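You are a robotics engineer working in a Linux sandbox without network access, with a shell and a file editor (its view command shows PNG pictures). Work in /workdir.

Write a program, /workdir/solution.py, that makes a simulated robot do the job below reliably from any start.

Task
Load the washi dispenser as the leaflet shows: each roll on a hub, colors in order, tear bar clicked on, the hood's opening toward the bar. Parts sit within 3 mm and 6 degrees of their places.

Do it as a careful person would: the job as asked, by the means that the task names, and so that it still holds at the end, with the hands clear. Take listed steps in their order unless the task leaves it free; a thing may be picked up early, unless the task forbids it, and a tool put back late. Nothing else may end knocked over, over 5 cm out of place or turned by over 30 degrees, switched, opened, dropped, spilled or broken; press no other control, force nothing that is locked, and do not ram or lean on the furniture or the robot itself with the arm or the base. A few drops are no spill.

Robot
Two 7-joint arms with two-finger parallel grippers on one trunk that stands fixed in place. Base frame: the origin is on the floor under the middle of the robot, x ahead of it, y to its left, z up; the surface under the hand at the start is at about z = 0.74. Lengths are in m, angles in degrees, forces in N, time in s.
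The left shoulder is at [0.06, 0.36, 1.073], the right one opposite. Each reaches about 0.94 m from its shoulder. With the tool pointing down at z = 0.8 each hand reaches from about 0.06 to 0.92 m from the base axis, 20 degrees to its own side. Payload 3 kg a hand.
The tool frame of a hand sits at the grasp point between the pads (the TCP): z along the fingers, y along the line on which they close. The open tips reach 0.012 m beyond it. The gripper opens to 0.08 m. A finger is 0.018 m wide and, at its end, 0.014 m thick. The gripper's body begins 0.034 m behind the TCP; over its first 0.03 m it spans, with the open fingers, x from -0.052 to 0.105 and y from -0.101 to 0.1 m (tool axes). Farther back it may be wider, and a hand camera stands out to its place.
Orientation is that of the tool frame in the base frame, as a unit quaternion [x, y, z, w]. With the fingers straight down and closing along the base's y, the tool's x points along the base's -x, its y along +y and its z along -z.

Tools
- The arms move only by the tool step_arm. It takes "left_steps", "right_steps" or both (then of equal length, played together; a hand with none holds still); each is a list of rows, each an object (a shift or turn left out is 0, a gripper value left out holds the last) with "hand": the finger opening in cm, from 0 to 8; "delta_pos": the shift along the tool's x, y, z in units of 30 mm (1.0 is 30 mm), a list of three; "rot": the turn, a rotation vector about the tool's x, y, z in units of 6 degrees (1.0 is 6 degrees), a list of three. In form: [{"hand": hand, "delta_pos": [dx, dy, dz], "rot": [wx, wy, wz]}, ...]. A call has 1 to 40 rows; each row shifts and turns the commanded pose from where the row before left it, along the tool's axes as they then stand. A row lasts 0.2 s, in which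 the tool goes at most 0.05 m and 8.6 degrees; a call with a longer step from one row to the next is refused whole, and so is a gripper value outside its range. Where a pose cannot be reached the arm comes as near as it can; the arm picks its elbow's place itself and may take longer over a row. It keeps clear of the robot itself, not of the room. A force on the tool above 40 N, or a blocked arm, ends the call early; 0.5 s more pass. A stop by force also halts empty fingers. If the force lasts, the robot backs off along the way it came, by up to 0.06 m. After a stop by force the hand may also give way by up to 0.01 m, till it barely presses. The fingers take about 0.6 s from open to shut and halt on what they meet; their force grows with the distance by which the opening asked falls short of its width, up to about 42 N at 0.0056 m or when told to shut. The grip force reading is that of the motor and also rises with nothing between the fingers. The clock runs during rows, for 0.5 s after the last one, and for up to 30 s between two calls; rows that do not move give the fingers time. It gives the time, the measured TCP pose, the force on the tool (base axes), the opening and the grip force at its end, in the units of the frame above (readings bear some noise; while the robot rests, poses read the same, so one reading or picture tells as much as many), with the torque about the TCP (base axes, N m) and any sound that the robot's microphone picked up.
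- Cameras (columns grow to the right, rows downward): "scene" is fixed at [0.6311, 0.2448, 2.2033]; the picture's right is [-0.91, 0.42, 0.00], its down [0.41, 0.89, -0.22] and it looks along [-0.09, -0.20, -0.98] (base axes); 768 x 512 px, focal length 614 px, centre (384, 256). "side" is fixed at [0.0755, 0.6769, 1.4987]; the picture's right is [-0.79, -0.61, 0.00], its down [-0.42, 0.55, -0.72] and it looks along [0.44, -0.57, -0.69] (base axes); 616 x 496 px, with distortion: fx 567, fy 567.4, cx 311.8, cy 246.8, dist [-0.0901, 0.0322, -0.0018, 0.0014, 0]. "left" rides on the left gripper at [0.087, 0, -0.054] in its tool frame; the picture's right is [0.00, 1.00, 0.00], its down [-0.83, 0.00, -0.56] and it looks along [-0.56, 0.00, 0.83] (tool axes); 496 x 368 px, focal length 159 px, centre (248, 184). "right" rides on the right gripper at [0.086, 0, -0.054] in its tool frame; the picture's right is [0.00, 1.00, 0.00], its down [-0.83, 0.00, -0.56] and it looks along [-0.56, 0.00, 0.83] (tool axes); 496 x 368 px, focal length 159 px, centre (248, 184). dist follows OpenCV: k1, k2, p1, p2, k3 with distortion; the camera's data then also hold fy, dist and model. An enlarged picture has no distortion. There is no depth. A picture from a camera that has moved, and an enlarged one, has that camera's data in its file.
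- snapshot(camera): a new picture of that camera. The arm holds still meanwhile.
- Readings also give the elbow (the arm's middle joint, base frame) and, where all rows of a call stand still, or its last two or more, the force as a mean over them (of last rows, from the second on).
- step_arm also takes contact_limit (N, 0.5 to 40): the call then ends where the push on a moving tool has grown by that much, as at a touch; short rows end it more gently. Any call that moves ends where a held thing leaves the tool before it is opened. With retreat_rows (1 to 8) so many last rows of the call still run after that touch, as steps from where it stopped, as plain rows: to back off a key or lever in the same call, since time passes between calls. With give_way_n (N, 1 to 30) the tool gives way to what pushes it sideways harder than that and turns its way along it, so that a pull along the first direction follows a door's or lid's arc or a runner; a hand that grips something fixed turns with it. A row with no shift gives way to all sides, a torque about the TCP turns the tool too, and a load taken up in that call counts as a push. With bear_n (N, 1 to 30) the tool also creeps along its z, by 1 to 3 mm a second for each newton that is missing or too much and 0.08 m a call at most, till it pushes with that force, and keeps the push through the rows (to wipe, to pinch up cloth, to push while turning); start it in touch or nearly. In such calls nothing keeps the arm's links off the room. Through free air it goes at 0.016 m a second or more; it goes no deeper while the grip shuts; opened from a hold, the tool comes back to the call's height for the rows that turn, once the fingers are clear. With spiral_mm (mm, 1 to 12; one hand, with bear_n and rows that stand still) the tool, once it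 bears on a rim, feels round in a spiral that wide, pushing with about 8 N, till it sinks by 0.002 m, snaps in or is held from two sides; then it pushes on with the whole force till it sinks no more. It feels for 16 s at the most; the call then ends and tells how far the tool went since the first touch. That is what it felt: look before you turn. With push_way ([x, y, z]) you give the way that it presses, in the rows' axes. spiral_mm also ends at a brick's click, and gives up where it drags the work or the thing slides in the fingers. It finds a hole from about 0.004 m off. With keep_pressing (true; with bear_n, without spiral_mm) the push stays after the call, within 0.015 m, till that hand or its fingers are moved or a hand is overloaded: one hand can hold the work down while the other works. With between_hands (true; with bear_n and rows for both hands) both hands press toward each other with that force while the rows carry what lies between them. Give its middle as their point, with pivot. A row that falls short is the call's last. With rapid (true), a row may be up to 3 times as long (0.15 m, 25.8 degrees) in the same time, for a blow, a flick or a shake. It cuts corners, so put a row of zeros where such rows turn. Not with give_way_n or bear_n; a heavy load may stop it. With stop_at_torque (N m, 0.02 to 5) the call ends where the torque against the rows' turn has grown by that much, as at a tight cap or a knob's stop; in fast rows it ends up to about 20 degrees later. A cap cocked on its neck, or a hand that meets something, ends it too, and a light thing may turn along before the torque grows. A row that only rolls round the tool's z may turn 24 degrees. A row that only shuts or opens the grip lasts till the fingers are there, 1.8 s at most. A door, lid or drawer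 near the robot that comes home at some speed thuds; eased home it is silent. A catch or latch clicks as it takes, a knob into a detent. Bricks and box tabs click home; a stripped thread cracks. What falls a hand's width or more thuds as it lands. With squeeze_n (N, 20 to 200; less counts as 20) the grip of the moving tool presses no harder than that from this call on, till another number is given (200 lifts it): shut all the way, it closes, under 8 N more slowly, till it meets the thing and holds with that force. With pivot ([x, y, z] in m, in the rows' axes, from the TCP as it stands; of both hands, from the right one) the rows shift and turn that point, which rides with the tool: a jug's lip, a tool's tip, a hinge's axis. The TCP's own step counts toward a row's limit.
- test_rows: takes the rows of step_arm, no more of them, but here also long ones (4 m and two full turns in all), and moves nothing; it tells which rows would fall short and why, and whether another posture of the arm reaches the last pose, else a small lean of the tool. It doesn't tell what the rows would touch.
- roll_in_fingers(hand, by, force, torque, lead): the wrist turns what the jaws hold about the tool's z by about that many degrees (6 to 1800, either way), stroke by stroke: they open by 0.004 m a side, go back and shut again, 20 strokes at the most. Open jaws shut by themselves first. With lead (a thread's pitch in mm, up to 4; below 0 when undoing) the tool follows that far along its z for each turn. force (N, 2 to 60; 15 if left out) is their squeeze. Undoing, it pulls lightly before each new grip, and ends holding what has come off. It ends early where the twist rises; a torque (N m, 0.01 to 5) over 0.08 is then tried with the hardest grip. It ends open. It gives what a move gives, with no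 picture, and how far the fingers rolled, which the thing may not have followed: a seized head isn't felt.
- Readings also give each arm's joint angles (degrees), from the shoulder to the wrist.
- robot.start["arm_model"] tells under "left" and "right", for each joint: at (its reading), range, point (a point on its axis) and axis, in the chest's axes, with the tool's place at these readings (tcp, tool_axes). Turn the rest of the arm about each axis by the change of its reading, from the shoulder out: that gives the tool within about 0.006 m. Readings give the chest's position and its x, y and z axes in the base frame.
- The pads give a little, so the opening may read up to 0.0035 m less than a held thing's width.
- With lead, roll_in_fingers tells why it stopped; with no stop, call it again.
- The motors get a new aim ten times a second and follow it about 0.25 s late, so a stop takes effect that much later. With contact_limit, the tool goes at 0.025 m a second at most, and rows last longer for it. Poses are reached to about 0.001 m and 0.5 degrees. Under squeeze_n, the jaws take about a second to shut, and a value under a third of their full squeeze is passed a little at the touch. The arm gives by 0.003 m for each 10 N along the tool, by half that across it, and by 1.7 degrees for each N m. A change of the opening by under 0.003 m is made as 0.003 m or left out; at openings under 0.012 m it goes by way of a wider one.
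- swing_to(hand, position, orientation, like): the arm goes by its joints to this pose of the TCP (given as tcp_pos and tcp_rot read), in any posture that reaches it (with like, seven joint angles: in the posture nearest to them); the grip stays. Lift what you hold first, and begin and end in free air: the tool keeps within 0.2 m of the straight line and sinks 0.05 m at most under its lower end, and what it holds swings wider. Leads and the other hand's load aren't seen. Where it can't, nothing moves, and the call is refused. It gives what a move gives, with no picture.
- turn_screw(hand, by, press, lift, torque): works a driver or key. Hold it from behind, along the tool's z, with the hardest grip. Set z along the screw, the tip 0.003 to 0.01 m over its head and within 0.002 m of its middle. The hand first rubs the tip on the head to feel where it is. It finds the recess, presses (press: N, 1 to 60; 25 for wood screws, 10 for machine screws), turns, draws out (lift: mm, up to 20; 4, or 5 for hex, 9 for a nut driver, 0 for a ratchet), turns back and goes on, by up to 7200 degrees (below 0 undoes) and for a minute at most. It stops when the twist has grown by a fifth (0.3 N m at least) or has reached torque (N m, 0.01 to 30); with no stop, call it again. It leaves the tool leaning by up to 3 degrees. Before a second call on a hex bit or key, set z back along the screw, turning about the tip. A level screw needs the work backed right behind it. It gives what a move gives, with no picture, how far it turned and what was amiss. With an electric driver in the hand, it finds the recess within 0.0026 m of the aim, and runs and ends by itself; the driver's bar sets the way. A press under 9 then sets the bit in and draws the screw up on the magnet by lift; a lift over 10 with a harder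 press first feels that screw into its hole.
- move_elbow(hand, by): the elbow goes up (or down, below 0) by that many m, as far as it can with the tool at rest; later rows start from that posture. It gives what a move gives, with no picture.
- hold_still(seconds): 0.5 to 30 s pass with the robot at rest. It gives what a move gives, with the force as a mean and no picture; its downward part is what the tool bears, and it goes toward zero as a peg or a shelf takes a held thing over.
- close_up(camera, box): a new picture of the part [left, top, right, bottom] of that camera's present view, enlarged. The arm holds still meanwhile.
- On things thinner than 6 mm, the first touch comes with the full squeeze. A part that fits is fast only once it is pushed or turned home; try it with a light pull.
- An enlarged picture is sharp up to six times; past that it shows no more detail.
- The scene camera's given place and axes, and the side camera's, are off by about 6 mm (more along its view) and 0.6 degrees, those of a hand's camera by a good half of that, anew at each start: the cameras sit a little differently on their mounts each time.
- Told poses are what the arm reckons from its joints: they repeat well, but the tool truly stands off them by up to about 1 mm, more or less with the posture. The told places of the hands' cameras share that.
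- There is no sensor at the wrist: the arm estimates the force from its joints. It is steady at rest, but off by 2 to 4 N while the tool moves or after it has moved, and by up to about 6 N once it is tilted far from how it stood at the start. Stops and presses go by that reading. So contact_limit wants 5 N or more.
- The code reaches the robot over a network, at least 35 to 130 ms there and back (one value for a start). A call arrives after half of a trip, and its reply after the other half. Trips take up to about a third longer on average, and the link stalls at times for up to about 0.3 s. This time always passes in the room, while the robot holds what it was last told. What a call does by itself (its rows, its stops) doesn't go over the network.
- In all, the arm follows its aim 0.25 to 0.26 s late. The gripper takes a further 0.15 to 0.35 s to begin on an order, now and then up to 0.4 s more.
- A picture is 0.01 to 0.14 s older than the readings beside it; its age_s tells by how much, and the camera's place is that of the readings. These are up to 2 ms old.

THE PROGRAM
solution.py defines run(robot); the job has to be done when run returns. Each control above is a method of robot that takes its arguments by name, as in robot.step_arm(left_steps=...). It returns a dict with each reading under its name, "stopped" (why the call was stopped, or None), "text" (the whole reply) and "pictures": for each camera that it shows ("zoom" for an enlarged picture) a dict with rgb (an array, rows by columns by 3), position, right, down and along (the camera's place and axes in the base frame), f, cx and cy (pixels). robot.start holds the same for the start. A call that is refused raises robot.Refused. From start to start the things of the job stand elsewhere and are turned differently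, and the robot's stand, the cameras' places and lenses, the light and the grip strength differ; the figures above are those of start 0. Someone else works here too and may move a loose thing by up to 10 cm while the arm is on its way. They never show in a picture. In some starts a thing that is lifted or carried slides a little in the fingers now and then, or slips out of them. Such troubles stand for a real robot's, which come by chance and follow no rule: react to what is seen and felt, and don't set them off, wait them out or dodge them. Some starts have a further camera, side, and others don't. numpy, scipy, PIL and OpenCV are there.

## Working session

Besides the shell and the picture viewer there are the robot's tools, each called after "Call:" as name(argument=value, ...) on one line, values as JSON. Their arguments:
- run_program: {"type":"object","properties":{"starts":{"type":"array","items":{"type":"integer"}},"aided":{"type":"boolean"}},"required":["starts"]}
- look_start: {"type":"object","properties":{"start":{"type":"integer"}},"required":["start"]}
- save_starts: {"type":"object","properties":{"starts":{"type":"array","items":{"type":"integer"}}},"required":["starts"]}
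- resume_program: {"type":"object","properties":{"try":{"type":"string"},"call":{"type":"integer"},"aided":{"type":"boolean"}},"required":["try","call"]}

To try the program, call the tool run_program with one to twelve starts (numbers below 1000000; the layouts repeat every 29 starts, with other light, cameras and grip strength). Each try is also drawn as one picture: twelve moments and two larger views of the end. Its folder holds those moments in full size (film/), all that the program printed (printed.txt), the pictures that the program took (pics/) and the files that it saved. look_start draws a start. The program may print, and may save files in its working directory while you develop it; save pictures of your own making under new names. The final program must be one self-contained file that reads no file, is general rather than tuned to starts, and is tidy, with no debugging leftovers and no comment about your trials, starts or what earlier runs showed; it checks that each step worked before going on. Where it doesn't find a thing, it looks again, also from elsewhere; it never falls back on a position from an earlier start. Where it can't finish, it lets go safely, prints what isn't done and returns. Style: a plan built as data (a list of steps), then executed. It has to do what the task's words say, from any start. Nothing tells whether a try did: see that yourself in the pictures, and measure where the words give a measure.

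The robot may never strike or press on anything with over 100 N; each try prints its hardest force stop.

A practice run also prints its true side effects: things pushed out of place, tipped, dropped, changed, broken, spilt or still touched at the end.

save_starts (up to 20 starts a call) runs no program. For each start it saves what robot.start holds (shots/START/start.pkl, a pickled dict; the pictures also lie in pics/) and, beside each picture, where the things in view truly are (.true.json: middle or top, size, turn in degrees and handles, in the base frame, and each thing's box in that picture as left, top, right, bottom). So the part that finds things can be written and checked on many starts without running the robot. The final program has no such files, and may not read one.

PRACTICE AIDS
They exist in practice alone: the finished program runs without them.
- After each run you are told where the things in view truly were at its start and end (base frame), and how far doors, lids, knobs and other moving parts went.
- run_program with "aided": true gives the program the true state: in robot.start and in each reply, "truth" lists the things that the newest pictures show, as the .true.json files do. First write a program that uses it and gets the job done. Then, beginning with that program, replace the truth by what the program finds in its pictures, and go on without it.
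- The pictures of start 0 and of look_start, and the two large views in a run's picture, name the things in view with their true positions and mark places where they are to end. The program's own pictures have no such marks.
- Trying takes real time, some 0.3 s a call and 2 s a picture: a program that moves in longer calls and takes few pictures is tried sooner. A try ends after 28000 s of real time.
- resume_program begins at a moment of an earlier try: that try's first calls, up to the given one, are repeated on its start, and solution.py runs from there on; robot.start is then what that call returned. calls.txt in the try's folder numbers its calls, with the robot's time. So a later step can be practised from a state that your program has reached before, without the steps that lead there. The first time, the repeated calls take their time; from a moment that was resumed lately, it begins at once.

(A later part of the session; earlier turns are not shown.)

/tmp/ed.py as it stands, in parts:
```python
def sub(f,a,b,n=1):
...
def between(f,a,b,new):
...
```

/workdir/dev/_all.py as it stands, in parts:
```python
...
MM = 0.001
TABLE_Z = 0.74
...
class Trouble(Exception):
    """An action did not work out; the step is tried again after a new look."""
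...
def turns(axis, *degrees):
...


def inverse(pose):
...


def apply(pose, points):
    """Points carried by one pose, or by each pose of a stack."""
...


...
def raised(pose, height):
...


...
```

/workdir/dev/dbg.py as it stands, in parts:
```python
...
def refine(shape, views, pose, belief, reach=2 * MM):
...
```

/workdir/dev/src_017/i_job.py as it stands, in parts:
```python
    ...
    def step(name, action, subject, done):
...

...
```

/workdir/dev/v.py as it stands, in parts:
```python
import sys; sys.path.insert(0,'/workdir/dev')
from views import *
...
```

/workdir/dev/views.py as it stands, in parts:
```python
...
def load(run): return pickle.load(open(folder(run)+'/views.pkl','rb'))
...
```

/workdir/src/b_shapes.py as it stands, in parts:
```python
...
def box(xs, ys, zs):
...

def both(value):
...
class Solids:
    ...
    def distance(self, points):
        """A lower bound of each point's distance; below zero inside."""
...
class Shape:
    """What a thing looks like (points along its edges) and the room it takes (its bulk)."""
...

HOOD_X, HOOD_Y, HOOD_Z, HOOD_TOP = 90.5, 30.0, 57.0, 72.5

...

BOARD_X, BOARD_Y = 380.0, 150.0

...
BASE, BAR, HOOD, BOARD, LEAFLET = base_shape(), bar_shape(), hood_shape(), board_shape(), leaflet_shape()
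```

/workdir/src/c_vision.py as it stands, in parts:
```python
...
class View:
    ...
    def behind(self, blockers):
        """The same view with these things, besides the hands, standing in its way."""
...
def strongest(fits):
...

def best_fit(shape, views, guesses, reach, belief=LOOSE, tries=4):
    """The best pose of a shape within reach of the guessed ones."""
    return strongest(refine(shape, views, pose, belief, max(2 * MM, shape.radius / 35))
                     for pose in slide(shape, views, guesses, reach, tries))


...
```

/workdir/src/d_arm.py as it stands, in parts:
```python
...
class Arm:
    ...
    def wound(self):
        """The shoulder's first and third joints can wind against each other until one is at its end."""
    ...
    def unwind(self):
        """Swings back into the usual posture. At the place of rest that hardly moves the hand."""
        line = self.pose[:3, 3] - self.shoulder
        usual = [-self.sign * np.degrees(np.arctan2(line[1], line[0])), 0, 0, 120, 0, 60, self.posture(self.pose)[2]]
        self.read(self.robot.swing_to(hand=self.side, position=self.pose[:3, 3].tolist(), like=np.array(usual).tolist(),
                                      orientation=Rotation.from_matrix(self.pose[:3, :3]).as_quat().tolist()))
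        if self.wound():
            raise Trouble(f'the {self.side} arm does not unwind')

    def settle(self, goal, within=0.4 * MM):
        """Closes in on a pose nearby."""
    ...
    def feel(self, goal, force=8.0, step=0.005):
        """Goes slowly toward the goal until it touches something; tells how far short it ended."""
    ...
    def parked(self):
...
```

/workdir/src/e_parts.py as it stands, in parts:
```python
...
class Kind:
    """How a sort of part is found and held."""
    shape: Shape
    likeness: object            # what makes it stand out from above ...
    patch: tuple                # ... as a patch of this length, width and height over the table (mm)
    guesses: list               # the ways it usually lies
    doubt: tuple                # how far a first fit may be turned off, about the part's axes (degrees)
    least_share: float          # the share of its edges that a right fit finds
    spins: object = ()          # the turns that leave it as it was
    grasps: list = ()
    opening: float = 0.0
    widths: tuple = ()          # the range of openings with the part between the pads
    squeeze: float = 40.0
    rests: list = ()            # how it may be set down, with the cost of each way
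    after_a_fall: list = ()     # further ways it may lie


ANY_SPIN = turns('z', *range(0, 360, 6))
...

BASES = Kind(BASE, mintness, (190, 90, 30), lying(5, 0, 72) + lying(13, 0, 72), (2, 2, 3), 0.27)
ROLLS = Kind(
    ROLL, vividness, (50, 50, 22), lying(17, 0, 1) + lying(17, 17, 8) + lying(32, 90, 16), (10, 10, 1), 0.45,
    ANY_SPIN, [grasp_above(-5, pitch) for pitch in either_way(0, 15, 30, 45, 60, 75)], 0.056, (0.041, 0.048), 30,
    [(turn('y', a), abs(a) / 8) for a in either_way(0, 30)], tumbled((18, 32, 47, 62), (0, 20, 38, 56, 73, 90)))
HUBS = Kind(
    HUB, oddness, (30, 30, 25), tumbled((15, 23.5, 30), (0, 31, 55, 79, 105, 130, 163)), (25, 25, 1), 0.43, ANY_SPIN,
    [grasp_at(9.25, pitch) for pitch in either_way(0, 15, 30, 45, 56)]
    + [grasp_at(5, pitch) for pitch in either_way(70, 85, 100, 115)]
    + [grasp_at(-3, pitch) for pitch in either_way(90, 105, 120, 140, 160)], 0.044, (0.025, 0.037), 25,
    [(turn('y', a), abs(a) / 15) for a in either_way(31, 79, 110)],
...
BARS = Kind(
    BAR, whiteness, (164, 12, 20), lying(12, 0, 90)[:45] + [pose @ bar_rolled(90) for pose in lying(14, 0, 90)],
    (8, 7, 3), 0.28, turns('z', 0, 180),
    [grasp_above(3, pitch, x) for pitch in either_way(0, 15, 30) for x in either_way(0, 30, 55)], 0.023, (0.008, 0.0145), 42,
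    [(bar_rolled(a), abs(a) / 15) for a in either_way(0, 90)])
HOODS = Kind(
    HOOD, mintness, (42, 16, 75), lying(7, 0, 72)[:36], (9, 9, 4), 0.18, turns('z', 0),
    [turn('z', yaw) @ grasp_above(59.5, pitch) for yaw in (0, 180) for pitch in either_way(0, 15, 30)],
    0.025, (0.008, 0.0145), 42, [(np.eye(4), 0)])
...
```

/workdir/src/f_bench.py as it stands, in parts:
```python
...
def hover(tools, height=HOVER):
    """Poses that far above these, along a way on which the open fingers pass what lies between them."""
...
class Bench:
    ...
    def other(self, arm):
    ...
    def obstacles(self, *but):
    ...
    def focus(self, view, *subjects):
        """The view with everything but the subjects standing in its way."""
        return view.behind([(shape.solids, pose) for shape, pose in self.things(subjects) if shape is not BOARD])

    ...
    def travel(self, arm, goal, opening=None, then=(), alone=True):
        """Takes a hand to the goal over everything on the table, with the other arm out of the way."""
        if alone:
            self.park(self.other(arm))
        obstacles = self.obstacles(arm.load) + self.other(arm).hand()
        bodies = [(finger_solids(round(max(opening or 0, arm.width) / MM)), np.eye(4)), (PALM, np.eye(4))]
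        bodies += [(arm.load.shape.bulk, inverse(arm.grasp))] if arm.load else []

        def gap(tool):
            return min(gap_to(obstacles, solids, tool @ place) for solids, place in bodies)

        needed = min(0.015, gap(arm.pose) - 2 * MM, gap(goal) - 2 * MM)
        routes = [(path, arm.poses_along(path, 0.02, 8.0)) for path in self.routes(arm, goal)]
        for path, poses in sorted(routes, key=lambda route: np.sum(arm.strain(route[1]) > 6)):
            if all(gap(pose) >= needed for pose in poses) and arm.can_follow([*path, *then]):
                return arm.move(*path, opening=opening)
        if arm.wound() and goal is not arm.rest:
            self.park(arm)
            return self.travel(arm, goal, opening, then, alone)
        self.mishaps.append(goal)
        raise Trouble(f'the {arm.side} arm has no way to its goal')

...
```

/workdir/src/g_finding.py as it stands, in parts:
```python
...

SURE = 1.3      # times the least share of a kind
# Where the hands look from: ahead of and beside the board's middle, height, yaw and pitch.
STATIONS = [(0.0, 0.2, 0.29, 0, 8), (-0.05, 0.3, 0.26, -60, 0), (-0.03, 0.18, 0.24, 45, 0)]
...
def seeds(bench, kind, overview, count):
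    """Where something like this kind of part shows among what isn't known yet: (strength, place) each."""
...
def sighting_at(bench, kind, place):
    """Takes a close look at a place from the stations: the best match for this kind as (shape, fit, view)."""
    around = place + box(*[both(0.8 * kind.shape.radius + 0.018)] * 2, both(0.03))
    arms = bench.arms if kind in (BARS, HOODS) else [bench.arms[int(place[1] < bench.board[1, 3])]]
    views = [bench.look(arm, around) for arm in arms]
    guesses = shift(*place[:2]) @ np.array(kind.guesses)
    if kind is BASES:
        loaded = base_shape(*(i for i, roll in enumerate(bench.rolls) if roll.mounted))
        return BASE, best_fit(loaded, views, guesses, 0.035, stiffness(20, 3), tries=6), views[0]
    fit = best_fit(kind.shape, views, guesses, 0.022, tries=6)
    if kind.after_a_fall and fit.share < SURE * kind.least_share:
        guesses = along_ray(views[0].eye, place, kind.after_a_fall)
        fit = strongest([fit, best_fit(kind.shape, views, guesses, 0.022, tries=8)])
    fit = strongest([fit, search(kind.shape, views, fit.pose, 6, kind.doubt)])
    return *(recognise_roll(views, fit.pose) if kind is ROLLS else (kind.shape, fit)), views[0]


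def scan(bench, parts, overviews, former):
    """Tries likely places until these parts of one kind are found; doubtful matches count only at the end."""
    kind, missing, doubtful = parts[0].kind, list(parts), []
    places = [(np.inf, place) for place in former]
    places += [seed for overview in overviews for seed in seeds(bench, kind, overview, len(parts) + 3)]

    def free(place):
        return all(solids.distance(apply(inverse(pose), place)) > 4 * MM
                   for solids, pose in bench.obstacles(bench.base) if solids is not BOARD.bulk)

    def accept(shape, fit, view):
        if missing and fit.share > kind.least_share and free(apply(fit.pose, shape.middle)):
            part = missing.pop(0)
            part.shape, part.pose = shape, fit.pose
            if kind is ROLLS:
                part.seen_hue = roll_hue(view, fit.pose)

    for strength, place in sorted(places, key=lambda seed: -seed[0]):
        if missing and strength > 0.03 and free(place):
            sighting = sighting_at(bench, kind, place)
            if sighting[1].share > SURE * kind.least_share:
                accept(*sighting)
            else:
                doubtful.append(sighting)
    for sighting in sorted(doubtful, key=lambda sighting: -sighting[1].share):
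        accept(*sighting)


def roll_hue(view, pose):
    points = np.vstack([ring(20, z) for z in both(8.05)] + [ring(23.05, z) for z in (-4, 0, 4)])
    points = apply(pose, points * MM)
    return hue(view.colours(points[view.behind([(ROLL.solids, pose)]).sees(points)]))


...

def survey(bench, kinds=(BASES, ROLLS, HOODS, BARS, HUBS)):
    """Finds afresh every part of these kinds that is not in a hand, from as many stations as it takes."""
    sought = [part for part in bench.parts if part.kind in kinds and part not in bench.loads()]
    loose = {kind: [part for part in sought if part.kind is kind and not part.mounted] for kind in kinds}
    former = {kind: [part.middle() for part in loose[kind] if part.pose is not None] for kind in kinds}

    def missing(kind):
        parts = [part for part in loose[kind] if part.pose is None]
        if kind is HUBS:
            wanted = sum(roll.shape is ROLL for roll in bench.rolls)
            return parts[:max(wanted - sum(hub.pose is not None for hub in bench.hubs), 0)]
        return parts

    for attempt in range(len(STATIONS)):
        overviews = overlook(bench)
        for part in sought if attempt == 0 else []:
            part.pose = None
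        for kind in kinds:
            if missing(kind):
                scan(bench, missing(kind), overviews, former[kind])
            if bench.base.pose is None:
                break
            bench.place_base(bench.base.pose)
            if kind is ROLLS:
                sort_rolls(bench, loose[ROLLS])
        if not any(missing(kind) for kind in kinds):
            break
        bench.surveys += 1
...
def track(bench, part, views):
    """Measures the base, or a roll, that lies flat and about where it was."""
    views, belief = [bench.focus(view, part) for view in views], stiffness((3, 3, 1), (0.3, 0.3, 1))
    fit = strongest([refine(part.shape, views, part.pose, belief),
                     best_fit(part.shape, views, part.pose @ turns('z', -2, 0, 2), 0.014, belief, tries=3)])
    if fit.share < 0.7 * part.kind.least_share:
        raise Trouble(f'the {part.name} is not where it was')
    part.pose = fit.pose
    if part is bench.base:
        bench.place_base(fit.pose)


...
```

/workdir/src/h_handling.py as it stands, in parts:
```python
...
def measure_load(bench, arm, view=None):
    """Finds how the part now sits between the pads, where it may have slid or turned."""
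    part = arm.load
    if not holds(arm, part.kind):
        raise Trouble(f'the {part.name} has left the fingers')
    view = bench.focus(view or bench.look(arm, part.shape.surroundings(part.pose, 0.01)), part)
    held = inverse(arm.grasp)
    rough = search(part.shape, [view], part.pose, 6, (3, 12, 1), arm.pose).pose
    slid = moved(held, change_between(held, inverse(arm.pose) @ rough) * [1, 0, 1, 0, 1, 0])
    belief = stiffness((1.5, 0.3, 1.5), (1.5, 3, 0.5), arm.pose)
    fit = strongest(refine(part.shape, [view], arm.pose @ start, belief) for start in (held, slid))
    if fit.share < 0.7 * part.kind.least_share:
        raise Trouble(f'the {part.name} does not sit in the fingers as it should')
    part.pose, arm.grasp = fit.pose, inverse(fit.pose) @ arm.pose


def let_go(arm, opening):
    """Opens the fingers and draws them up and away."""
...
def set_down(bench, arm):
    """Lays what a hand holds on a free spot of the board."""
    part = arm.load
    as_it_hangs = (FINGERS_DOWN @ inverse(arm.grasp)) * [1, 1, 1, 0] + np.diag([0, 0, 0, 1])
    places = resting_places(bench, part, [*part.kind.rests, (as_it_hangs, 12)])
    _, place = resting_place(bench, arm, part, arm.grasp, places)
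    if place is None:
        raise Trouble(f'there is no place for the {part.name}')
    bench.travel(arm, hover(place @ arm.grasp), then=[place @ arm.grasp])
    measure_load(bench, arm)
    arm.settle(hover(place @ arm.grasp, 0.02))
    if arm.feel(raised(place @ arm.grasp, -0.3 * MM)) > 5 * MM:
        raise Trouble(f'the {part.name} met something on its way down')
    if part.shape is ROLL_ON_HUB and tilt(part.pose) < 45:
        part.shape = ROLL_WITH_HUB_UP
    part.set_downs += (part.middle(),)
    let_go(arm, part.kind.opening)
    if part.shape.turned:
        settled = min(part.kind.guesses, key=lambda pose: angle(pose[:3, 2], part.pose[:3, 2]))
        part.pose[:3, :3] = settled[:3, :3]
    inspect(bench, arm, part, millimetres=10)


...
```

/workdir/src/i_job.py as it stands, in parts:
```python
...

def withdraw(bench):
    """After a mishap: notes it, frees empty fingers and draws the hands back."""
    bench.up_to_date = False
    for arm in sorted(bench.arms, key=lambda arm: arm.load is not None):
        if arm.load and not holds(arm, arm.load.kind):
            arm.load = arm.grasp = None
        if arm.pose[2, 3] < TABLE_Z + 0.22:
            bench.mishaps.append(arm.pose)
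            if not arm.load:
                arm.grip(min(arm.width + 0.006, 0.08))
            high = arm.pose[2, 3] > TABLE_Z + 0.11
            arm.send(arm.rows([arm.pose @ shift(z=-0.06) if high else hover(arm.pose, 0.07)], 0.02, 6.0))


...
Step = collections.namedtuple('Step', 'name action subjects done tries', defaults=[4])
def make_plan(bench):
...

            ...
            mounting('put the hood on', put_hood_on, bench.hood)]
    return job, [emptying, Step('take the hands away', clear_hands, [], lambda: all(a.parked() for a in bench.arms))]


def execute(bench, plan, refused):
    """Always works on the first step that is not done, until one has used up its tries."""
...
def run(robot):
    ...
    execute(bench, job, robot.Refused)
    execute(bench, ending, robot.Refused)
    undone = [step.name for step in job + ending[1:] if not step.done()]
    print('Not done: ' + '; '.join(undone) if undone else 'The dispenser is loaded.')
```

```bash
cd /workdir; cp -r src dev/src_019; cat > /tmp/e.py <<'E'
import sys; sys.path.insert(0,'/workdir/dev')
from ed import *
between('b_shapes.py','HOOD_X, HOOD_Y','BOARD_X, BOARD_Y','''HOOD_X, HOOD_Y, HOOD_Z = 90.5, 30.0, 57.0


def hood_shape():
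    """Origin under the hood's middle, x along it, the opening toward -y. Its far edges show too faintly to count."""
    return Shape([box(both(HOOD_X), both(HOOD_Y), (0, HOOD_Z)), box(both(21.4), both(5.9), (HOOD_Z, 72.5))], step=1.5)


''')
sub('f_bench.py','''        """The view with everything but the subjects standing in its way."""
        return view.behind([(shape.solids, pose) for shape, pose in self.things(subjects) if shape is not BOARD])''',
'''        """The view with everything but the subjects, and the clear hood, standing in its way."""
        things = self.things([*subjects, self.hood])
        return view.behind([(shape.solids, pose) for shape, pose in things if shape is not BOARD])''')
sub('c_vision.py','''def best_fit(''','''def likelier(expected, other):
    """The fit near the expected pose, unless another is clearly better."""
    return other if other.share > 1.3 * expected.share else expected


def best_fit(''')
sub('e_parts.py','''    least_share: float          # the share of its edges that a right fit finds
''','''    least_share: float          # the share of its edges that a right fit finds ...
    sure_share: float           # ... and that a wrong one does not
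''')
sub('e_parts.py','(2, 2, 3), 0.27)','(2, 2, 3), 0.27, 0.33)')
sub('e_parts.py','(10, 10, 1), 0.45,','(10, 10, 1), 0.45, 0.7,')
sub('e_parts.py','(25, 25, 1), 0.43, ANY_SPIN,','(25, 25, 1), 0.43, 0.56,\n    ANY_SPIN,')
sub('e_parts.py','(8, 7, 3), 0.28,','(8, 7, 3), 0.28, 0.36,')
sub('e_parts.py','(9, 9, 4), 0.18,','(9, 9, 4), 0.22, 0.3,')
sub('g_finding.py','SURE = 1.3      # times the least share of a kind\n','')
sub('g_finding.py','fit.share < SURE * kind.least_share','fit.share < kind.sure_share')
between('g_finding.py','def scan(','def roll_hue','''def scan(bench, parts, overviews, earlier):
    """Tries likely places until these parts of one kind are found.

    A doubtful match counts only where an earlier look had one too; the places of the others are given back.
    """
    kind, missing, doubtful = parts[0].kind, list(parts), []
    places = [(np.inf, place) for place in earlier]
    places += [seed for overview in overviews for seed in seeds(bench, kind, overview, len(parts) + 6)]

    def free(point):
        return all(solids.distance(apply(inverse(pose), point)) > 4 * MM
                   for solids, pose in bench.obstacles(bench.base) if solids is not BOARD.bulk)

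    for strength, place in sorted(places, key=lambda seed: -seed[0]):
        if not (missing and strength > 0.03 and free(place)):
            continue
        shape, fit, view = sighting_at(bench, kind, place)
        middle = apply(fit.pose, shape.middle)
        if fit.share < kind.least_share or not free(middle):
            continue
        if fit.share > kind.sure_share or any(np.linalg.norm(middle - before) < 8 * MM for before in earlier):
            part = missing.pop(0)
            part.shape, part.pose = shape, fit.pose
            if kind is ROLLS:
                part.seen_hue = roll_hue(view, fit.pose)
        else:
            doubtful.append(middle)
    return doubtful


''')
sub('g_finding.py','kinds=(BASES, ROLLS, HOODS, BARS, HUBS)','kinds=(BASES, HOODS, ROLLS, BARS, HUBS)')
sub('g_finding.py','    former = {kind:','    earlier = {kind:')
sub('g_finding.py','                scan(bench, missing(kind), overviews, former[kind])','                earlier[kind] += scan(bench, missing(kind), overviews, earlier[kind])')
sub('g_finding.py','''    fit = strongest([refine(part.shape, views, part.pose, belief),
                     best_fit(part.shape, views, part.pose @ turns('z', -2, 0, 2), 0.014, belief, tries=3)])
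    if fit.share < 0.7 * part.kind.least_share:''','''    fit = likelier(refine(part.shape, views, part.pose, belief, 3 * MM),
                   best_fit(part.shape, views, part.pose @ turns('z', -1, 0, 1), 5 * MM, belief, tries=3))
    if fit.share < 0.6 * part.kind.least_share:''')
sub('h_handling.py','fit = strongest(refine(part.shape, [view], arm.pose @ start, belief) for start in (held, slid))','fit = likelier(*(refine(part.shape, [view], arm.pose @ start, belief) for start in (held, slid)))')
sub('h_handling.py','''    measure_load(bench, arm)
    arm.settle(hover(place @ arm.grasp, 0.02))
    if arm.feel(raised(place @ arm.grasp, -0.3 * MM)) > 5 * MM:''','''    with contextlib.suppress(Trouble):
        measure_load(bench, arm)
    arm.settle(hover(place @ arm.grasp, 0.04), 2 * MM)
    if arm.feel(raised(place @ arm.grasp, -0.3 * MM)) > 12 * MM:''')
sub('d_arm.py','''        if self.wound():
            raise Trouble(f'the {self.side} arm does not unwind')
''','')
sub('f_bench.py','if arm.wound() and goal is not arm.rest:','if arm.wound() and goal is not arm.rest and not arm.parked():')
sub('i_job.py','''def withdraw(bench):''','''def release(bench):
    """Where a load can't be taken anywhere: lowers it until it touches, and lets go."""
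    for arm in bench.arms:
        if arm.load:
            arm.feel(raised(arm.pose, TABLE_Z + 0.012 - arm.pose[2, 3]))
            let_go(arm, arm.load.kind.opening)


def withdraw(bench):''')
sub('i_job.py','''    return job, [emptying, Step('take the hands away', clear_hands, [], lambda: all(a.parked() for a in bench.arms))]
''','''    ending = [emptying, Step('let go', release, [], emptying.done),
              Step('take the hands away', clear_hands, [], lambda: all(arm.parked() for arm in bench.arms))]
    return job, ending
''')
sub('i_job.py','''    execute(bench, ending, robot.Refused)
    undone = [step.name for step in job + ending[1:] if not step.done()]''','''    for step in ending:
        execute(bench, [step], robot.Refused)
    undone = [step.name for step in job + ending[1:] if not step.done()]''')
E
python /tmp/e.py; grep -n "HOOD_TOP\|SURE" src/* dev/dbg.py; dev/build.sh
```

```text
1931 solution.py
```

Call:
run_program(starts=[1,5,6,17,0,4,9,11,13,14], aided=true)

```text
start 1: the program ran to its end; ended at 854 s after 595 calls; force stops 0; side effects: none; picture: runs/020_start1/film.png
truly, at the start (base frame, m): dispenser base middle [0.484, 0.036, 0.773], turned 175.0 degrees; tape hub middle [0.634, 0.075, 0.763], turned -39.0 degrees; wide washi roll middle [0.507, 0.232, 0.757], turned -70.0 degrees; tape hub middle [0.533, -0.265, 0.763], turned -103.0 degrees; wide washi roll middle [0.372, 0.358, 0.757], turned -94.0 degrees; tape hub middle [0.37, -0.345, 0.754], turned -54.0 degrees; wide washi roll middle [0.667, 0.178, 0.753], turned 81.0 degrees; tape hub middle [0.633, -0.005, 0.763], turned 53.0 degrees; wide washi roll middle [0.488, 0.408, 0.757], turned -68.0 degrees; tape hub middle [0.399, -0.295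, 0.763], turned 79.0 degrees; wide washi roll middle [0.342, 0.217, 0.755], turned -48.0 degrees; dispenser hood middle [0.59, 0.295, 0.785], turned -90.0 degrees; tear bar middle [0.605, -0.218, 0.76], turned -85.0 degrees; dispenser leaflet middle [0.809, 0.037, 0.873], turned -88.0 degrees; dispenser board middle [0.5, 0.05, 0.749], turned -90.0 degrees
truly, at the end (base frame, m): dispenser base middle [0.484, 0.036, 0.773], turned 175.0 degrees; tape hub middle [0.547, 0.023, 0.789], turned 85.0 degrees; wide washi roll middle [0.547, 0.023, 0.788], turned 85.0 degrees; tape hub middle [0.482, 0.027, 0.789], turned -95.0 degrees; wide washi roll middle [0.514, 0.025, 0.788], turned 86.0 degrees; tape hub middle [0.451, 0.031, 0.789], turned -95.0 degrees; wide washi roll middle [0.482, 0.027, 0.788], turned -95.0 degrees; tape hub middle [0.515, 0.025, 0.789], turned -94.0 degrees; wide washi roll middle [0.453, 0.031, 0.788], turned -95.0 degrees; tape hub middle [0.418, 0.033, 0.789], turned -95.0 degrees; wide washi roll middle [0.417, 0.034, 0.788], turned -95.0 degrees; dispenser hood middle [0.482, 0.028, 0.797], turned 175.0 degrees; tear bar middle [0.487, 0.073, 0.781], turned -5.0 degrees; caddy middle [0.535, -0.68, 0.757], turned -90.0 degrees; burnisher middle [0.385, -0.64, 0.752], turned -86.0 degrees
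The dispenser is loaded.

start 5: the program ran to its end; ended at 809 s after 580 calls; force stops 0; side effects: none; picture: runs/020_start5/film.png
truly, at the start (base frame, m): dispenser base middle [0.606, 0.162, 0.773], turned 103.0 degrees; tape hub middle [0.478, 0.105, 0.763], turned -46.0 degrees; wide washi roll middle [0.441, 0.348, 0.755], turned 10.0 degrees; tape hub middle [0.731, -0.127, 0.763], turned 95.0 degrees; wide washi roll middle [0.763, 0.2, 0.754], turned 2.0 degrees; tape hub middle [0.481, -0.296, 0.754], turned 103.0 degrees; wide washi roll middle [0.484, 0.18, 0.757], turned -18.0 degrees; tape hub middle [0.487, -0.113, 0.763], turned -12.0 degrees; wide washi roll middle [0.562, 0.354, 0.757], turned -171.0 degrees; tape hub middle [0.581, -0.257, 0.763], turned -132.0 degrees; wide washi roll middle [0.571, 0.443, 0.757], turned 104.0 degrees; dispenser hood middle [0.716, 0.386, 0.785], turned 59.0 degrees; tear bar middle [0.68, -0.145, 0.763], turned -90.0 degrees; dispenser board middle [0.6, 0.1, 0.749], turned -90.0 degrees; dispenser leaflet middle [0.916, 0.115, 0.873], turned -89.0 degrees; burnisher middle [0.485, -0.59, 0.752], turned -86.0 degrees
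truly, at the end (base frame, m): dispenser base middle [0.606, 0.162, 0.773], turned 103.0 degrees; tape hub middle [0.611, 0.098, 0.789], turned -167.0 degrees; wide washi roll middle [0.611, 0.098, 0.788], turned -167.0 degrees; tape hub middle [0.605, 0.13, 0.789], turned -167.0 degrees; wide washi roll middle [0.605, 0.13, 0.788], turned 13.0 degrees; tape hub middle [0.591, 0.192, 0.789], turned 12.0 degrees; wide washi roll middle [0.597, 0.161, 0.788], turned -167.0 degrees; tape hub middle [0.584, 0.224, 0.789], turned 12.0 degrees; wide washi roll middle [0.591, 0.193, 0.788], turned -168.0 degrees; tape hub middle [0.597, 0.161, 0.789], turned 13.0 degrees; wide washi roll middle [0.584, 0.224, 0.788], turned -168.0 degrees; dispenser hood middle [0.598, 0.161, 0.797], turned 102.0 degrees; tear bar middle [0.642, 0.17, 0.781], turned -77.0 degrees; burnisher middle [0.485, -0.59, 0.752], turned -86.0 degrees; caddy middle [0.635, -0.63, 0.757], turned -90.0 degrees
The dispenser is loaded.

start 6: the program ran to its end; ended at 747 s after 556 calls; force stops 0; side effects: none; picture: runs/020_start6/film.png
truly, at the start (base frame, m): dispenser base middle [0.615, 0.025, 0.773], turned -79.0 degrees; tape hub middle [0.674, -0.193, 0.763], turned -172.0 degrees; wide washi roll middle [0.456, -0.11, 0.757], turned 20.0 degrees; tape hub middle [0.52, -0.393, 0.763], turned 13.0 degrees; wide washi roll middle [0.456, 0.196, 0.757], turned -46.0 degrees; tape hub middle [0.482, -0.291, 0.763], turned -29.0 degrees; wide washi roll middle [0.465, 0.014, 0.757], turned -51.0 degrees; tape hub middle [0.598, -0.183, 0.763], turned -27.0 degrees; wide washi roll middle [0.579, 0.349, 0.757], turned -24.0 degrees; tape hub middle [0.462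, -0.238, 0.763], turned 165.0 degrees; wide washi roll middle [0.499, 0.332, 0.757], turned -131.0 degrees; dispenser hood middle [0.668, 0.232, 0.785], turned -89.0 degrees; tear bar middle [0.643, -0.322, 0.762], turned -122.0 degrees; dispenser board middle [0.581, -0.014, 0.749], turned -89.0 degrees
truly, at the end (base frame, m): dispenser base middle [0.615, 0.025, 0.773], turned -79.0 degrees; tape hub middle [0.617, 0.058, 0.789], turned 11.0 degrees; wide washi roll middle [0.611, 0.089, 0.788], turned 11.0 degrees; tape hub middle [0.624, 0.026, 0.789], turned 11.0 degrees; wide washi roll middle [0.617, 0.058, 0.788], turned -169.0 degrees; tape hub middle [0.629, -0.006, 0.789], turned 12.0 degrees; wide washi roll middle [0.624, 0.027, 0.788], turned 11.0 degrees; tape hub middle [0.61, 0.089, 0.789], turned -169.0 degrees; wide washi roll middle [0.629, -0.006, 0.788], turned -168.0 degrees; tape hub middle [0.635, -0.038, 0.789], turned -169.0 degrees; wide washi roll middle [0.635, -0.038, 0.788], turned -169.0 degrees; dispenser hood middle [0.622, 0.027, 0.797], turned -79.0 degrees; tear bar middle [0.579, 0.018, 0.781], turned -79.0 degrees; burnisher middle [0.485, -0.69, 0.752], turned -86.0 degrees; caddy middle [0.635, -0.73, 0.757], turned -90.0 degrees
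The dispenser is loaded.

start 17: the program ran to its end; ended at 1253 s after 870 calls; force stops 0; side effects: none; picture: runs/020_start17/film.png
truly, at the start (base frame, m): dispenser base middle [0.645, -0.02, 0.773], turned 77.0 degrees; tape hub middle [0.471, -0.141, 0.763], turned 174.0 degrees; wide washi roll middle [0.452, 0.386, 0.754], turned 97.0 degrees; tape hub middle [0.522, -0.27, 0.763], turned 86.0 degrees; wide washi roll middle [0.477, -0.016, 0.757], turned -6.0 degrees; tape hub middle [0.549, -0.365, 0.763], turned -103.0 degrees; wide washi roll middle [0.579, 0.167, 0.757], turned 73.0 degrees; tape hub middle [0.769, -0.17, 0.754], turned 16.0 degrees; wide washi roll middle [0.535, 0.251, 0.757], turned -96.0 degrees; tape hub middle [0.469, -0.335, 0.763], turned -16.0 degrees; wide washi roll middle [0.635, 0.298, 0.757], turned -12.0 degrees; dispenser hood middle [0.742, 0.253, 0.785], turned -80.0 degrees; tear bar middle [0.663, -0.266, 0.755], turned 29.0 degrees; dispenser board middle [0.6, 0.0, 0.749], turned -90.0 degrees; burnisher middle [0.485, -0.69, 0.752], turned -86.0 degrees
truly, at the end (base frame, m): dispenser base middle [0.642, -0.02, 0.773], turned 76.0 degrees; tape hub middle [0.635, -0.017, 0.789], turned -14.0 degrees; wide washi roll middle [0.618, -0.08, 0.788], turned -14.0 degrees; tape hub middle [0.65, 0.046, 0.789], turned -14.0 degrees; wide washi roll middle [0.626, -0.049, 0.788], turned -13.0 degrees; tape hub middle [0.619, -0.08, 0.789], turned -14.0 degrees; wide washi roll middle [0.635, -0.016, 0.788], turned 166.0 degrees; tape hub middle [0.643, 0.014, 0.789], turned -14.0 degrees; wide washi roll middle [0.643, 0.014, 0.788], turned 166.0 degrees; tape hub middle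 [0.626, -0.049, 0.789], turned 167.0 degrees; wide washi roll middle [0.65, 0.047, 0.788], turned 166.0 degrees; dispenser hood middle [0.635, -0.018, 0.797], turned 76.0 degrees; tear bar middle [0.678, -0.029, 0.781], turned 76.0 degrees; burnisher middle [0.485, -0.69, 0.752], turned -86.0 degrees; caddy middle [0.635, -0.73, 0.757], turned -90.0 degrees
put a hub into roll 5: the right arm did not get where it was sent (stopped in row 11 (right hand): the held thing left the tool; 
put a hub into roll 5: the roll 5 is not where it was
click the tear bar on: the tear bar has turned too far in the fingers
click the tear bar on: the tear bar does not sit in the fingers as it should
The dispenser is loaded.

start 0: the program ran to its end; ended at 791 s after 542 calls; force stops 0; side effects: none; picture: runs/020_start0/film.png
truly, at the start (base frame, m): dispenser base middle [0.509, 0.015, 0.773], turned 153.0 degrees; tape hub middle [0.518, 0.22, 0.763], turned 37.0 degrees; wide washi roll middle [0.453, 0.153, 0.757], turned 3.0 degrees; tape hub middle [0.429, -0.326, 0.763], turned -22.0 degrees; wide washi roll middle [0.443, 0.322, 0.757], turned -46.0 degrees; tape hub middle [0.655, -0.19, 0.763], turned 115.0 degrees; wide washi roll middle [0.664, 0.243, 0.757], turned 114.0 degrees; tape hub middle [0.55, -0.106, 0.763], turned -123.0 degrees; wide washi roll middle [0.421, 0.399, 0.757], turned 2.0 degrees; tape hub middle [0.487, -0.342, 0.754], turned 74.0 degrees; wide washi roll middle [0.487, 0.433, 0.756], turned 12.0 degrees; dispenser hood middle [0.704, 0.358, 0.783], turned 16.0 degrees; tear bar middle [0.608, -0.288, 0.755], turned 174.0 degrees; dispenser board middle [0.553, 0.049, 0.749], turned -89.0 degrees; dispenser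 leaflet middle [0.864, 0.05, 0.873], turned -87.0 degrees; burnisher middle [0.435, -0.64, 0.752], turned -86.0 degrees
truly, at the end (base frame, m): dispenser base middle [0.509, 0.015, 0.773], turned 153.0 degrees; tape hub middle [0.534, -0.007, 0.789], turned 63.0 degrees; wide washi roll middle [0.563, -0.021, 0.788], turned -117.0 degrees; tape hub middle [0.505, 0.008, 0.789], turned -117.0 degrees; wide washi roll middle [0.534, -0.007, 0.788], turned -117.0 degrees; tape hub middle [0.563, -0.021, 0.789], turned 63.0 degrees; wide washi roll middle [0.505, 0.009, 0.788], turned 63.0 degrees; tape hub middle [0.447, 0.038, 0.789], turned -117.0 degrees; wide washi roll middle [0.477, 0.024, 0.788], turned -117.0 degrees; tape hub middle [0.477, 0.024, 0.789], turned 63.0 degrees; wide washi roll middle [0.447, 0.039, 0.788], turned -117.0 degrees; dispenser hood middle [0.505, 0.008, 0.797], turned 153.0 degrees; tear bar middle [0.526, 0.048, 0.781], turned 153.0 degrees; caddy middle [0.585, -0.68, 0.757], turned -90.0 degrees; burnisher middle [0.435, -0.64, 0.752], turned -86.0 degrees
The dispenser is loaded.

start 4: the program ran to its end; ended at 864 s after 628 calls; force stops 0; side effects: none; picture: runs/020_start4/film.png
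truly, at the start (base frame, m): dispenser base middle [0.568, -0.021, 0.773], turned -90.0 degrees; tape hub middle [0.654, -0.138, 0.763], turned 179.0 degrees; wide washi roll middle [0.471, -0.094, 0.757], turned -37.0 degrees; tape hub middle [0.515, -0.381, 0.763], turned 6.0 degrees; wide washi roll middle [0.393, 0.294, 0.754], turned 172.0 degrees; tape hub middle [0.455, -0.311, 0.763], turned -23.0 degrees; wide washi roll middle [0.566, 0.297, 0.757], turned -59.0 degrees; tape hub middle [0.555, -0.189, 0.763], turned 94.0 degrees; wide washi roll middle [0.472, 0.349, 0.757], turned 82.0 degrees; tape hub middle [0.581, -0.386, 0.763], turned 16.0 degrees; wide washi roll middle [0.666, 0.0, 0.757], turned -144.0 degrees; dispenser hood middle [0.678, 0.312, 0.784], turned -79.0 degrees; tear bar middle [0.579, -0.32, 0.762], turned -14.0 degrees; dispenser board middle [0.556, -0.021, 0.749], turned -90.0 degrees; dispenser leaflet middle [0.867, -0.073, 0.873], turned -83.0 degrees; burnisher middle [0.435, -0.69, 0.752], turned -86.0 degrees
truly, at the end (base frame, m): dispenser base middle [0.57, -0.021, 0.773], turned -90.0 degrees; tape hub middle [0.578, 0.011, 0.789], turned 0.0 degrees; wide washi roll middle [0.578, 0.043, 0.788], turned 0.0 degrees; tape hub middle [0.579, -0.022, 0.789], turned 0.0 degrees; wide washi roll middle [0.577, 0.01, 0.788], turned 180.0 degrees; tape hub middle [0.578, -0.087, 0.789], turned 0.0 degrees; wide washi roll middle [0.579, -0.022, 0.788], turned -180.0 degrees; tape hub middle [0.578, 0.043, 0.789], turned -180.0 degrees; wide washi roll middle [0.578, -0.055, 0.788], turned 0.0 degrees; tape hub middle [0.578, -0.054, 0.789], turned -180.0 degrees; wide washi roll middle [0.578, -0.087, 0.788],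 turned -180.0 degrees; dispenser hood middle [0.578, -0.021, 0.797], turned -90.0 degrees; tear bar middle [0.533, -0.021, 0.781], turned -90.0 degrees; caddy middle [0.585, -0.73, 0.757], turned -90.0 degrees; burnisher middle [0.435, -0.69, 0.752], turned -86.0 degrees
put a hub into roll 2: the right arm did not get where it was sent (stopped in row 6 (right hand): the held thing left the tool; t
put a hub into roll 3: the right arm did not get where it was sent (stopped in row 12 (right hand): the held thing left the tool; 
The dispenser is loaded.

start 9: the program ran to its end; ended at 1506 s after 1084 calls; force stops 0; side effects: none; picture: runs/020_start9/film.png
truly, at the start (base frame, m): dispenser base middle [0.399, 0.013, 0.773], turned -90.0 degrees; tape hub middle [0.243, -0.273, 0.763], turned -115.0 degrees; wide washi roll middle [0.544, 0.039, 0.755], turned -84.0 degrees; tape hub middle [0.356, -0.32, 0.763], turned 157.0 degrees; wide washi roll middle [0.515, -0.082, 0.757], turned -142.0 degrees; tape hub middle [0.527, -0.27, 0.763], turned -156.0 degrees; wide washi roll middle [0.4, 0.306, 0.757], turned -52.0 degrees; tape hub middle [0.251, 0.004, 0.763], turned 80.0 degrees; wide washi roll middle [0.281, 0.086, 0.757], turned -138.0 degrees; tape hub middle [0.312, -0.257, 0.763], turned 146.0 degrees; wide washi roll middle [0.253, 0.346, 0.757], turned 75.0 degrees; dispenser hood middle [0.437, 0.188, 0.785], turned -7.0 degrees; tear bar middle [0.468, -0.232, 0.763], turned -90.0 degrees; dispenser leaflet middle [0.698, 0.019, 0.873], turned -91.0 degrees; dispenser board middle [0.387, 0.013, 0.749], turned -90.0 degrees
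truly, at the end (base frame, m): dispenser base middle [0.399, 0.012, 0.773], turned -90.0 degrees; tape hub middle [0.407, 0.077, 0.789], turned 0.0 degrees; wide washi roll middle [0.407, 0.076, 0.788], turned 0.0 degrees; tape hub middle [0.407, 0.044, 0.789], turned 0.0 degrees; wide washi roll middle [0.407, 0.044, 0.788], turned 0.0 degrees; tape hub middle [0.496, 0.052, 0.771], turned 60.0 degrees; wide washi roll middle [0.407, 0.011, 0.788], turned -180.0 degrees; tape hub middle [0.408, 0.012, 0.789], turned 0.0 degrees; wide washi roll middle [0.497, 0.052, 0.771], turned 60.0 degrees; tape hub middle [0.312, -0.257, 0.763], turned 146.0 degrees; wide washi roll middle [0.253, 0.346, 0.757], turned 75.0 degrees; dispenser hood middle [0.437, 0.188, 0.785], turned -7.0 degrees; tear bar middle [0.468, -0.232, 0.763], turned -90.0 degrees; caddy middle [0.435, -0.73, 0.757], turned -90.0 degrees; burnisher middle [0.285, -0.69, 0.752], turned -86.0 degrees
hang roll 4 in its bay: the roll 4 does not go into its place
hang roll 4 in its bay: the roll 4 does not go into its place
put a hub into roll 4: the roll 4 is not in sight
put a hub into roll 4: the roll 4 is not in sight
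Not done: put a hub into roll 4; hang roll 4 in its bay; put a hub into roll 5; hang roll 5 in its bay; click the tear bar on; put

start 11: the program ran to its end; ended at 695 s after 516 calls; force stops 0; side effects: none; picture: runs/020_start11/film.png
truly, at the start (base frame, m): dispenser base middle [0.572, 0.011, 0.773], turned -89.0 degrees; tape hub middle [0.429, -0.159, 0.763], turned -109.0 degrees; wide washi roll middle [0.704, -0.01, 0.757], turned 2.0 degrees; tape hub middle [0.428, -0.37, 0.763], turned -54.0 degrees; wide washi roll middle [0.491, 0.365, 0.757], turned -169.0 degrees; tape hub middle [0.694, -0.289, 0.763], turned -27.0 degrees; wide washi roll middle [0.537, 0.249, 0.757], turned 23.0 degrees; tape hub middle [0.434, -0.015, 0.763], turned -176.0 degrees; wide washi roll middle [0.446, 0.057, 0.757], turned 39.0 degrees; tape hub middle [0.6, -0.252, 0.763], turned 38.0 degrees; wide washi roll middle [0.675, 0.103, 0.757], turned 35.0 degrees; dispenser hood middle [0.707, 0.354, 0.783], turned 153.0 degrees; tear bar middle [0.645, -0.233, 0.763], turned -89.0 degrees; dispenser leaflet middle [0.866, -0.015, 0.873], turned -85.0 degrees; dispenser board middle [0.56, 0.01, 0.749], turned -89.0 degrees
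truly, at the end (base frame, m): dispenser base middle [0.572, 0.011, 0.773], turned -88.0 degrees; tape hub middle [0.582, -0.054, 0.789], turned -178.0 degrees; wide washi roll middle [0.579, 0.075, 0.788], turned -178.0 degrees; tape hub middle [0.581, -0.022, 0.789], turned 2.0 degrees; wide washi roll middle [0.579, 0.043, 0.788], turned -178.0 degrees; tape hub middle [0.578, 0.075, 0.789], turned 2.0 degrees; wide washi roll middle [0.581, 0.012, 0.788], turned 2.0 degrees; tape hub middle [0.581, 0.012, 0.789], turned -178.0 degrees; wide washi roll middle [0.581, -0.022, 0.788], turned 2.0 degrees; tape hub middle [0.579, 0.043, 0.789], turned 2.0 degrees; wide washi roll middle [0.582, -0.054, 0.788], turned 1.0 degrees; dispenser hood middle [0.58, 0.011, 0.797], turned -88.0 degrees; tear bar middle [0.535, 0.01, 0.781], turned -88.0 degrees; caddy middle [0.585, -0.73, 0.757], turned -90.0 degrees; burnisher middle [0.435, -0.69, 0.752], turned -86.0 degrees
The dispenser is loaded.

start 13: the program ran to its end; ended at 939 s after 675 calls; force stops 0; side effects: none; picture: runs/020_start13/film.png
truly, at the start (base frame, m): dispenser base middle [0.56, 0.038, 0.773], turned -76.0 degrees; tape hub middle [0.765, -0.208, 0.754], turned 14.0 degrees; wide washi roll middle [0.442, 0.208, 0.755], turned 57.0 degrees; tape hub middle [0.457, -0.301, 0.763], turned 26.0 degrees; wide washi roll middle [0.742, 0.161, 0.757], turned -92.0 degrees; tape hub middle [0.633, -0.208, 0.763], turned 49.0 degrees; wide washi roll middle [0.607, 0.263, 0.757], turned 114.0 degrees; tape hub middle [0.728, -0.029, 0.763], turned -120.0 degrees; wide washi roll middle [0.442, 0.339, 0.755], turned 112.0 degrees; tape hub middle [0.513, -0.222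, 0.763], turned -117.0 degrees; wide washi roll middle [0.588, 0.426, 0.757], turned -167.0 degrees; dispenser hood middle [0.708, 0.323, 0.785], turned -77.0 degrees; tear bar middle [0.636, -0.281, 0.755], turned -170.0 degrees; dispenser board middle [0.6, 0.05, 0.749], turned -90.0 degrees; burnisher middle [0.485, -0.64, 0.752], turned -86.0 degrees
truly, at the end (base frame, m): dispenser base middle [0.561, 0.039, 0.773], turned -76.0 degrees; tape hub middle [0.584, -0.023, 0.789], turned 14.0 degrees; wide washi roll middle [0.554, 0.103, 0.788], turned -166.0 degrees; tape hub middle [0.577, 0.009, 0.789], turned -166.0 degrees; wide washi roll middle [0.561, 0.072, 0.788], turned -166.0 degrees; tape hub middle [0.561, 0.072, 0.789], turned -166.0 degrees; wide washi roll middle [0.57, 0.04, 0.788], turned -166.0 degrees; tape hub middle [0.554, 0.103, 0.789], turned -166.0 degrees; wide washi roll middle [0.577, 0.008, 0.788], turned 14.0 degrees; tape hub middle [0.57, 0.04, 0.789], turned 14.0 degrees; wide washi roll middle [0.584, -0.023, 0.788], turned 14.0 degrees; dispenser hood middle [0.568, 0.041, 0.797], turned -76.0 degrees; tear bar middle [0.525, 0.03, 0.781], turned -76.0 degrees; burnisher middle [0.485, -0.64, 0.752], turned -86.0 degrees; caddy middle [0.635, -0.68, 0.757], turned -90.0 degrees
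put the hood on: the hood is not where it was
put the hood on: the base is not where it was
The dispenser is loaded.

start 14: the program ran to its end; ended at 960 s after 628 calls; force stops 0; side effects: none; picture: runs/020_start14/film.png
truly, at the start (base frame, m): dispenser base middle [0.512, 0.05, 0.773], turned -90.0 degrees; tape hub middle [0.393, 0.056, 0.763], turned -28.0 degrees; wide washi roll middle [0.367, 0.438, 0.755], turned -105.0 degrees; tape hub middle [0.529, -0.266, 0.763], turned 63.0 degrees; wide washi roll middle [0.37, 0.21, 0.757], turned 57.0 degrees; tape hub middle [0.358, -0.271, 0.763], turned -124.0 degrees; wide washi roll middle [0.506, 0.315, 0.757], turned -69.0 degrees; tape hub middle [0.626, -0.045, 0.763], turned 31.0 degrees; wide washi roll middle [0.666, 0.348, 0.753], turned 118.0 degrees; tape hub middle [0.373, -0.365, 0.755], turned -51.0 degrees; wide washi roll middle [0.492, 0.407, 0.757], turned -160.0 degrees; dispenser hood middle [0.561, 0.221, 0.785], turned 171.0 degrees; tear bar middle [0.595, -0.179, 0.763], turned -99.0 degrees; dispenser board middle [0.5, 0.05, 0.749], turned -90.0 degrees; dispenser leaflet middle [0.793, -0.007, 0.873], turned -87.0 degrees
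truly, at the end (base frame, m): dispenser base middle [0.513, 0.05, 0.773], turned -90.0 degrees; tape hub middle [0.522, 0.05, 0.789], turned -180.0 degrees; wide washi roll middle [0.521, 0.114, 0.788], turned 0.0 degrees; tape hub middle [0.521, 0.018, 0.789], turned 180.0 degrees; wide washi roll middle [0.521, 0.082, 0.788], turned -180.0 degrees; tape hub middle [0.521, 0.082, 0.789], turned 0.0 degrees; wide washi roll middle [0.522, 0.049, 0.788], turned -180.0 degrees; tape hub middle [0.52, 0.114, 0.789], turned -180.0 degrees; wide washi roll middle [0.521, 0.017, 0.788], turned 180.0 degrees; tape hub middle [0.521, -0.015, 0.789], turned 0.0 degrees; wide washi roll middle [0.521, -0.016, 0.788], turned -180.0 degrees; dispenser hood middle [0.521, 0.049, 0.797], turned -90.0 degrees; tear bar middle [0.476, 0.05, 0.781], turned -90.0 degrees; caddy middle [0.535, -0.68, 0.757], turned -90.0 degrees; burnisher middle [0.385, -0.64, 0.752], turned -86.0 degrees
The dispenser is loaded.
```

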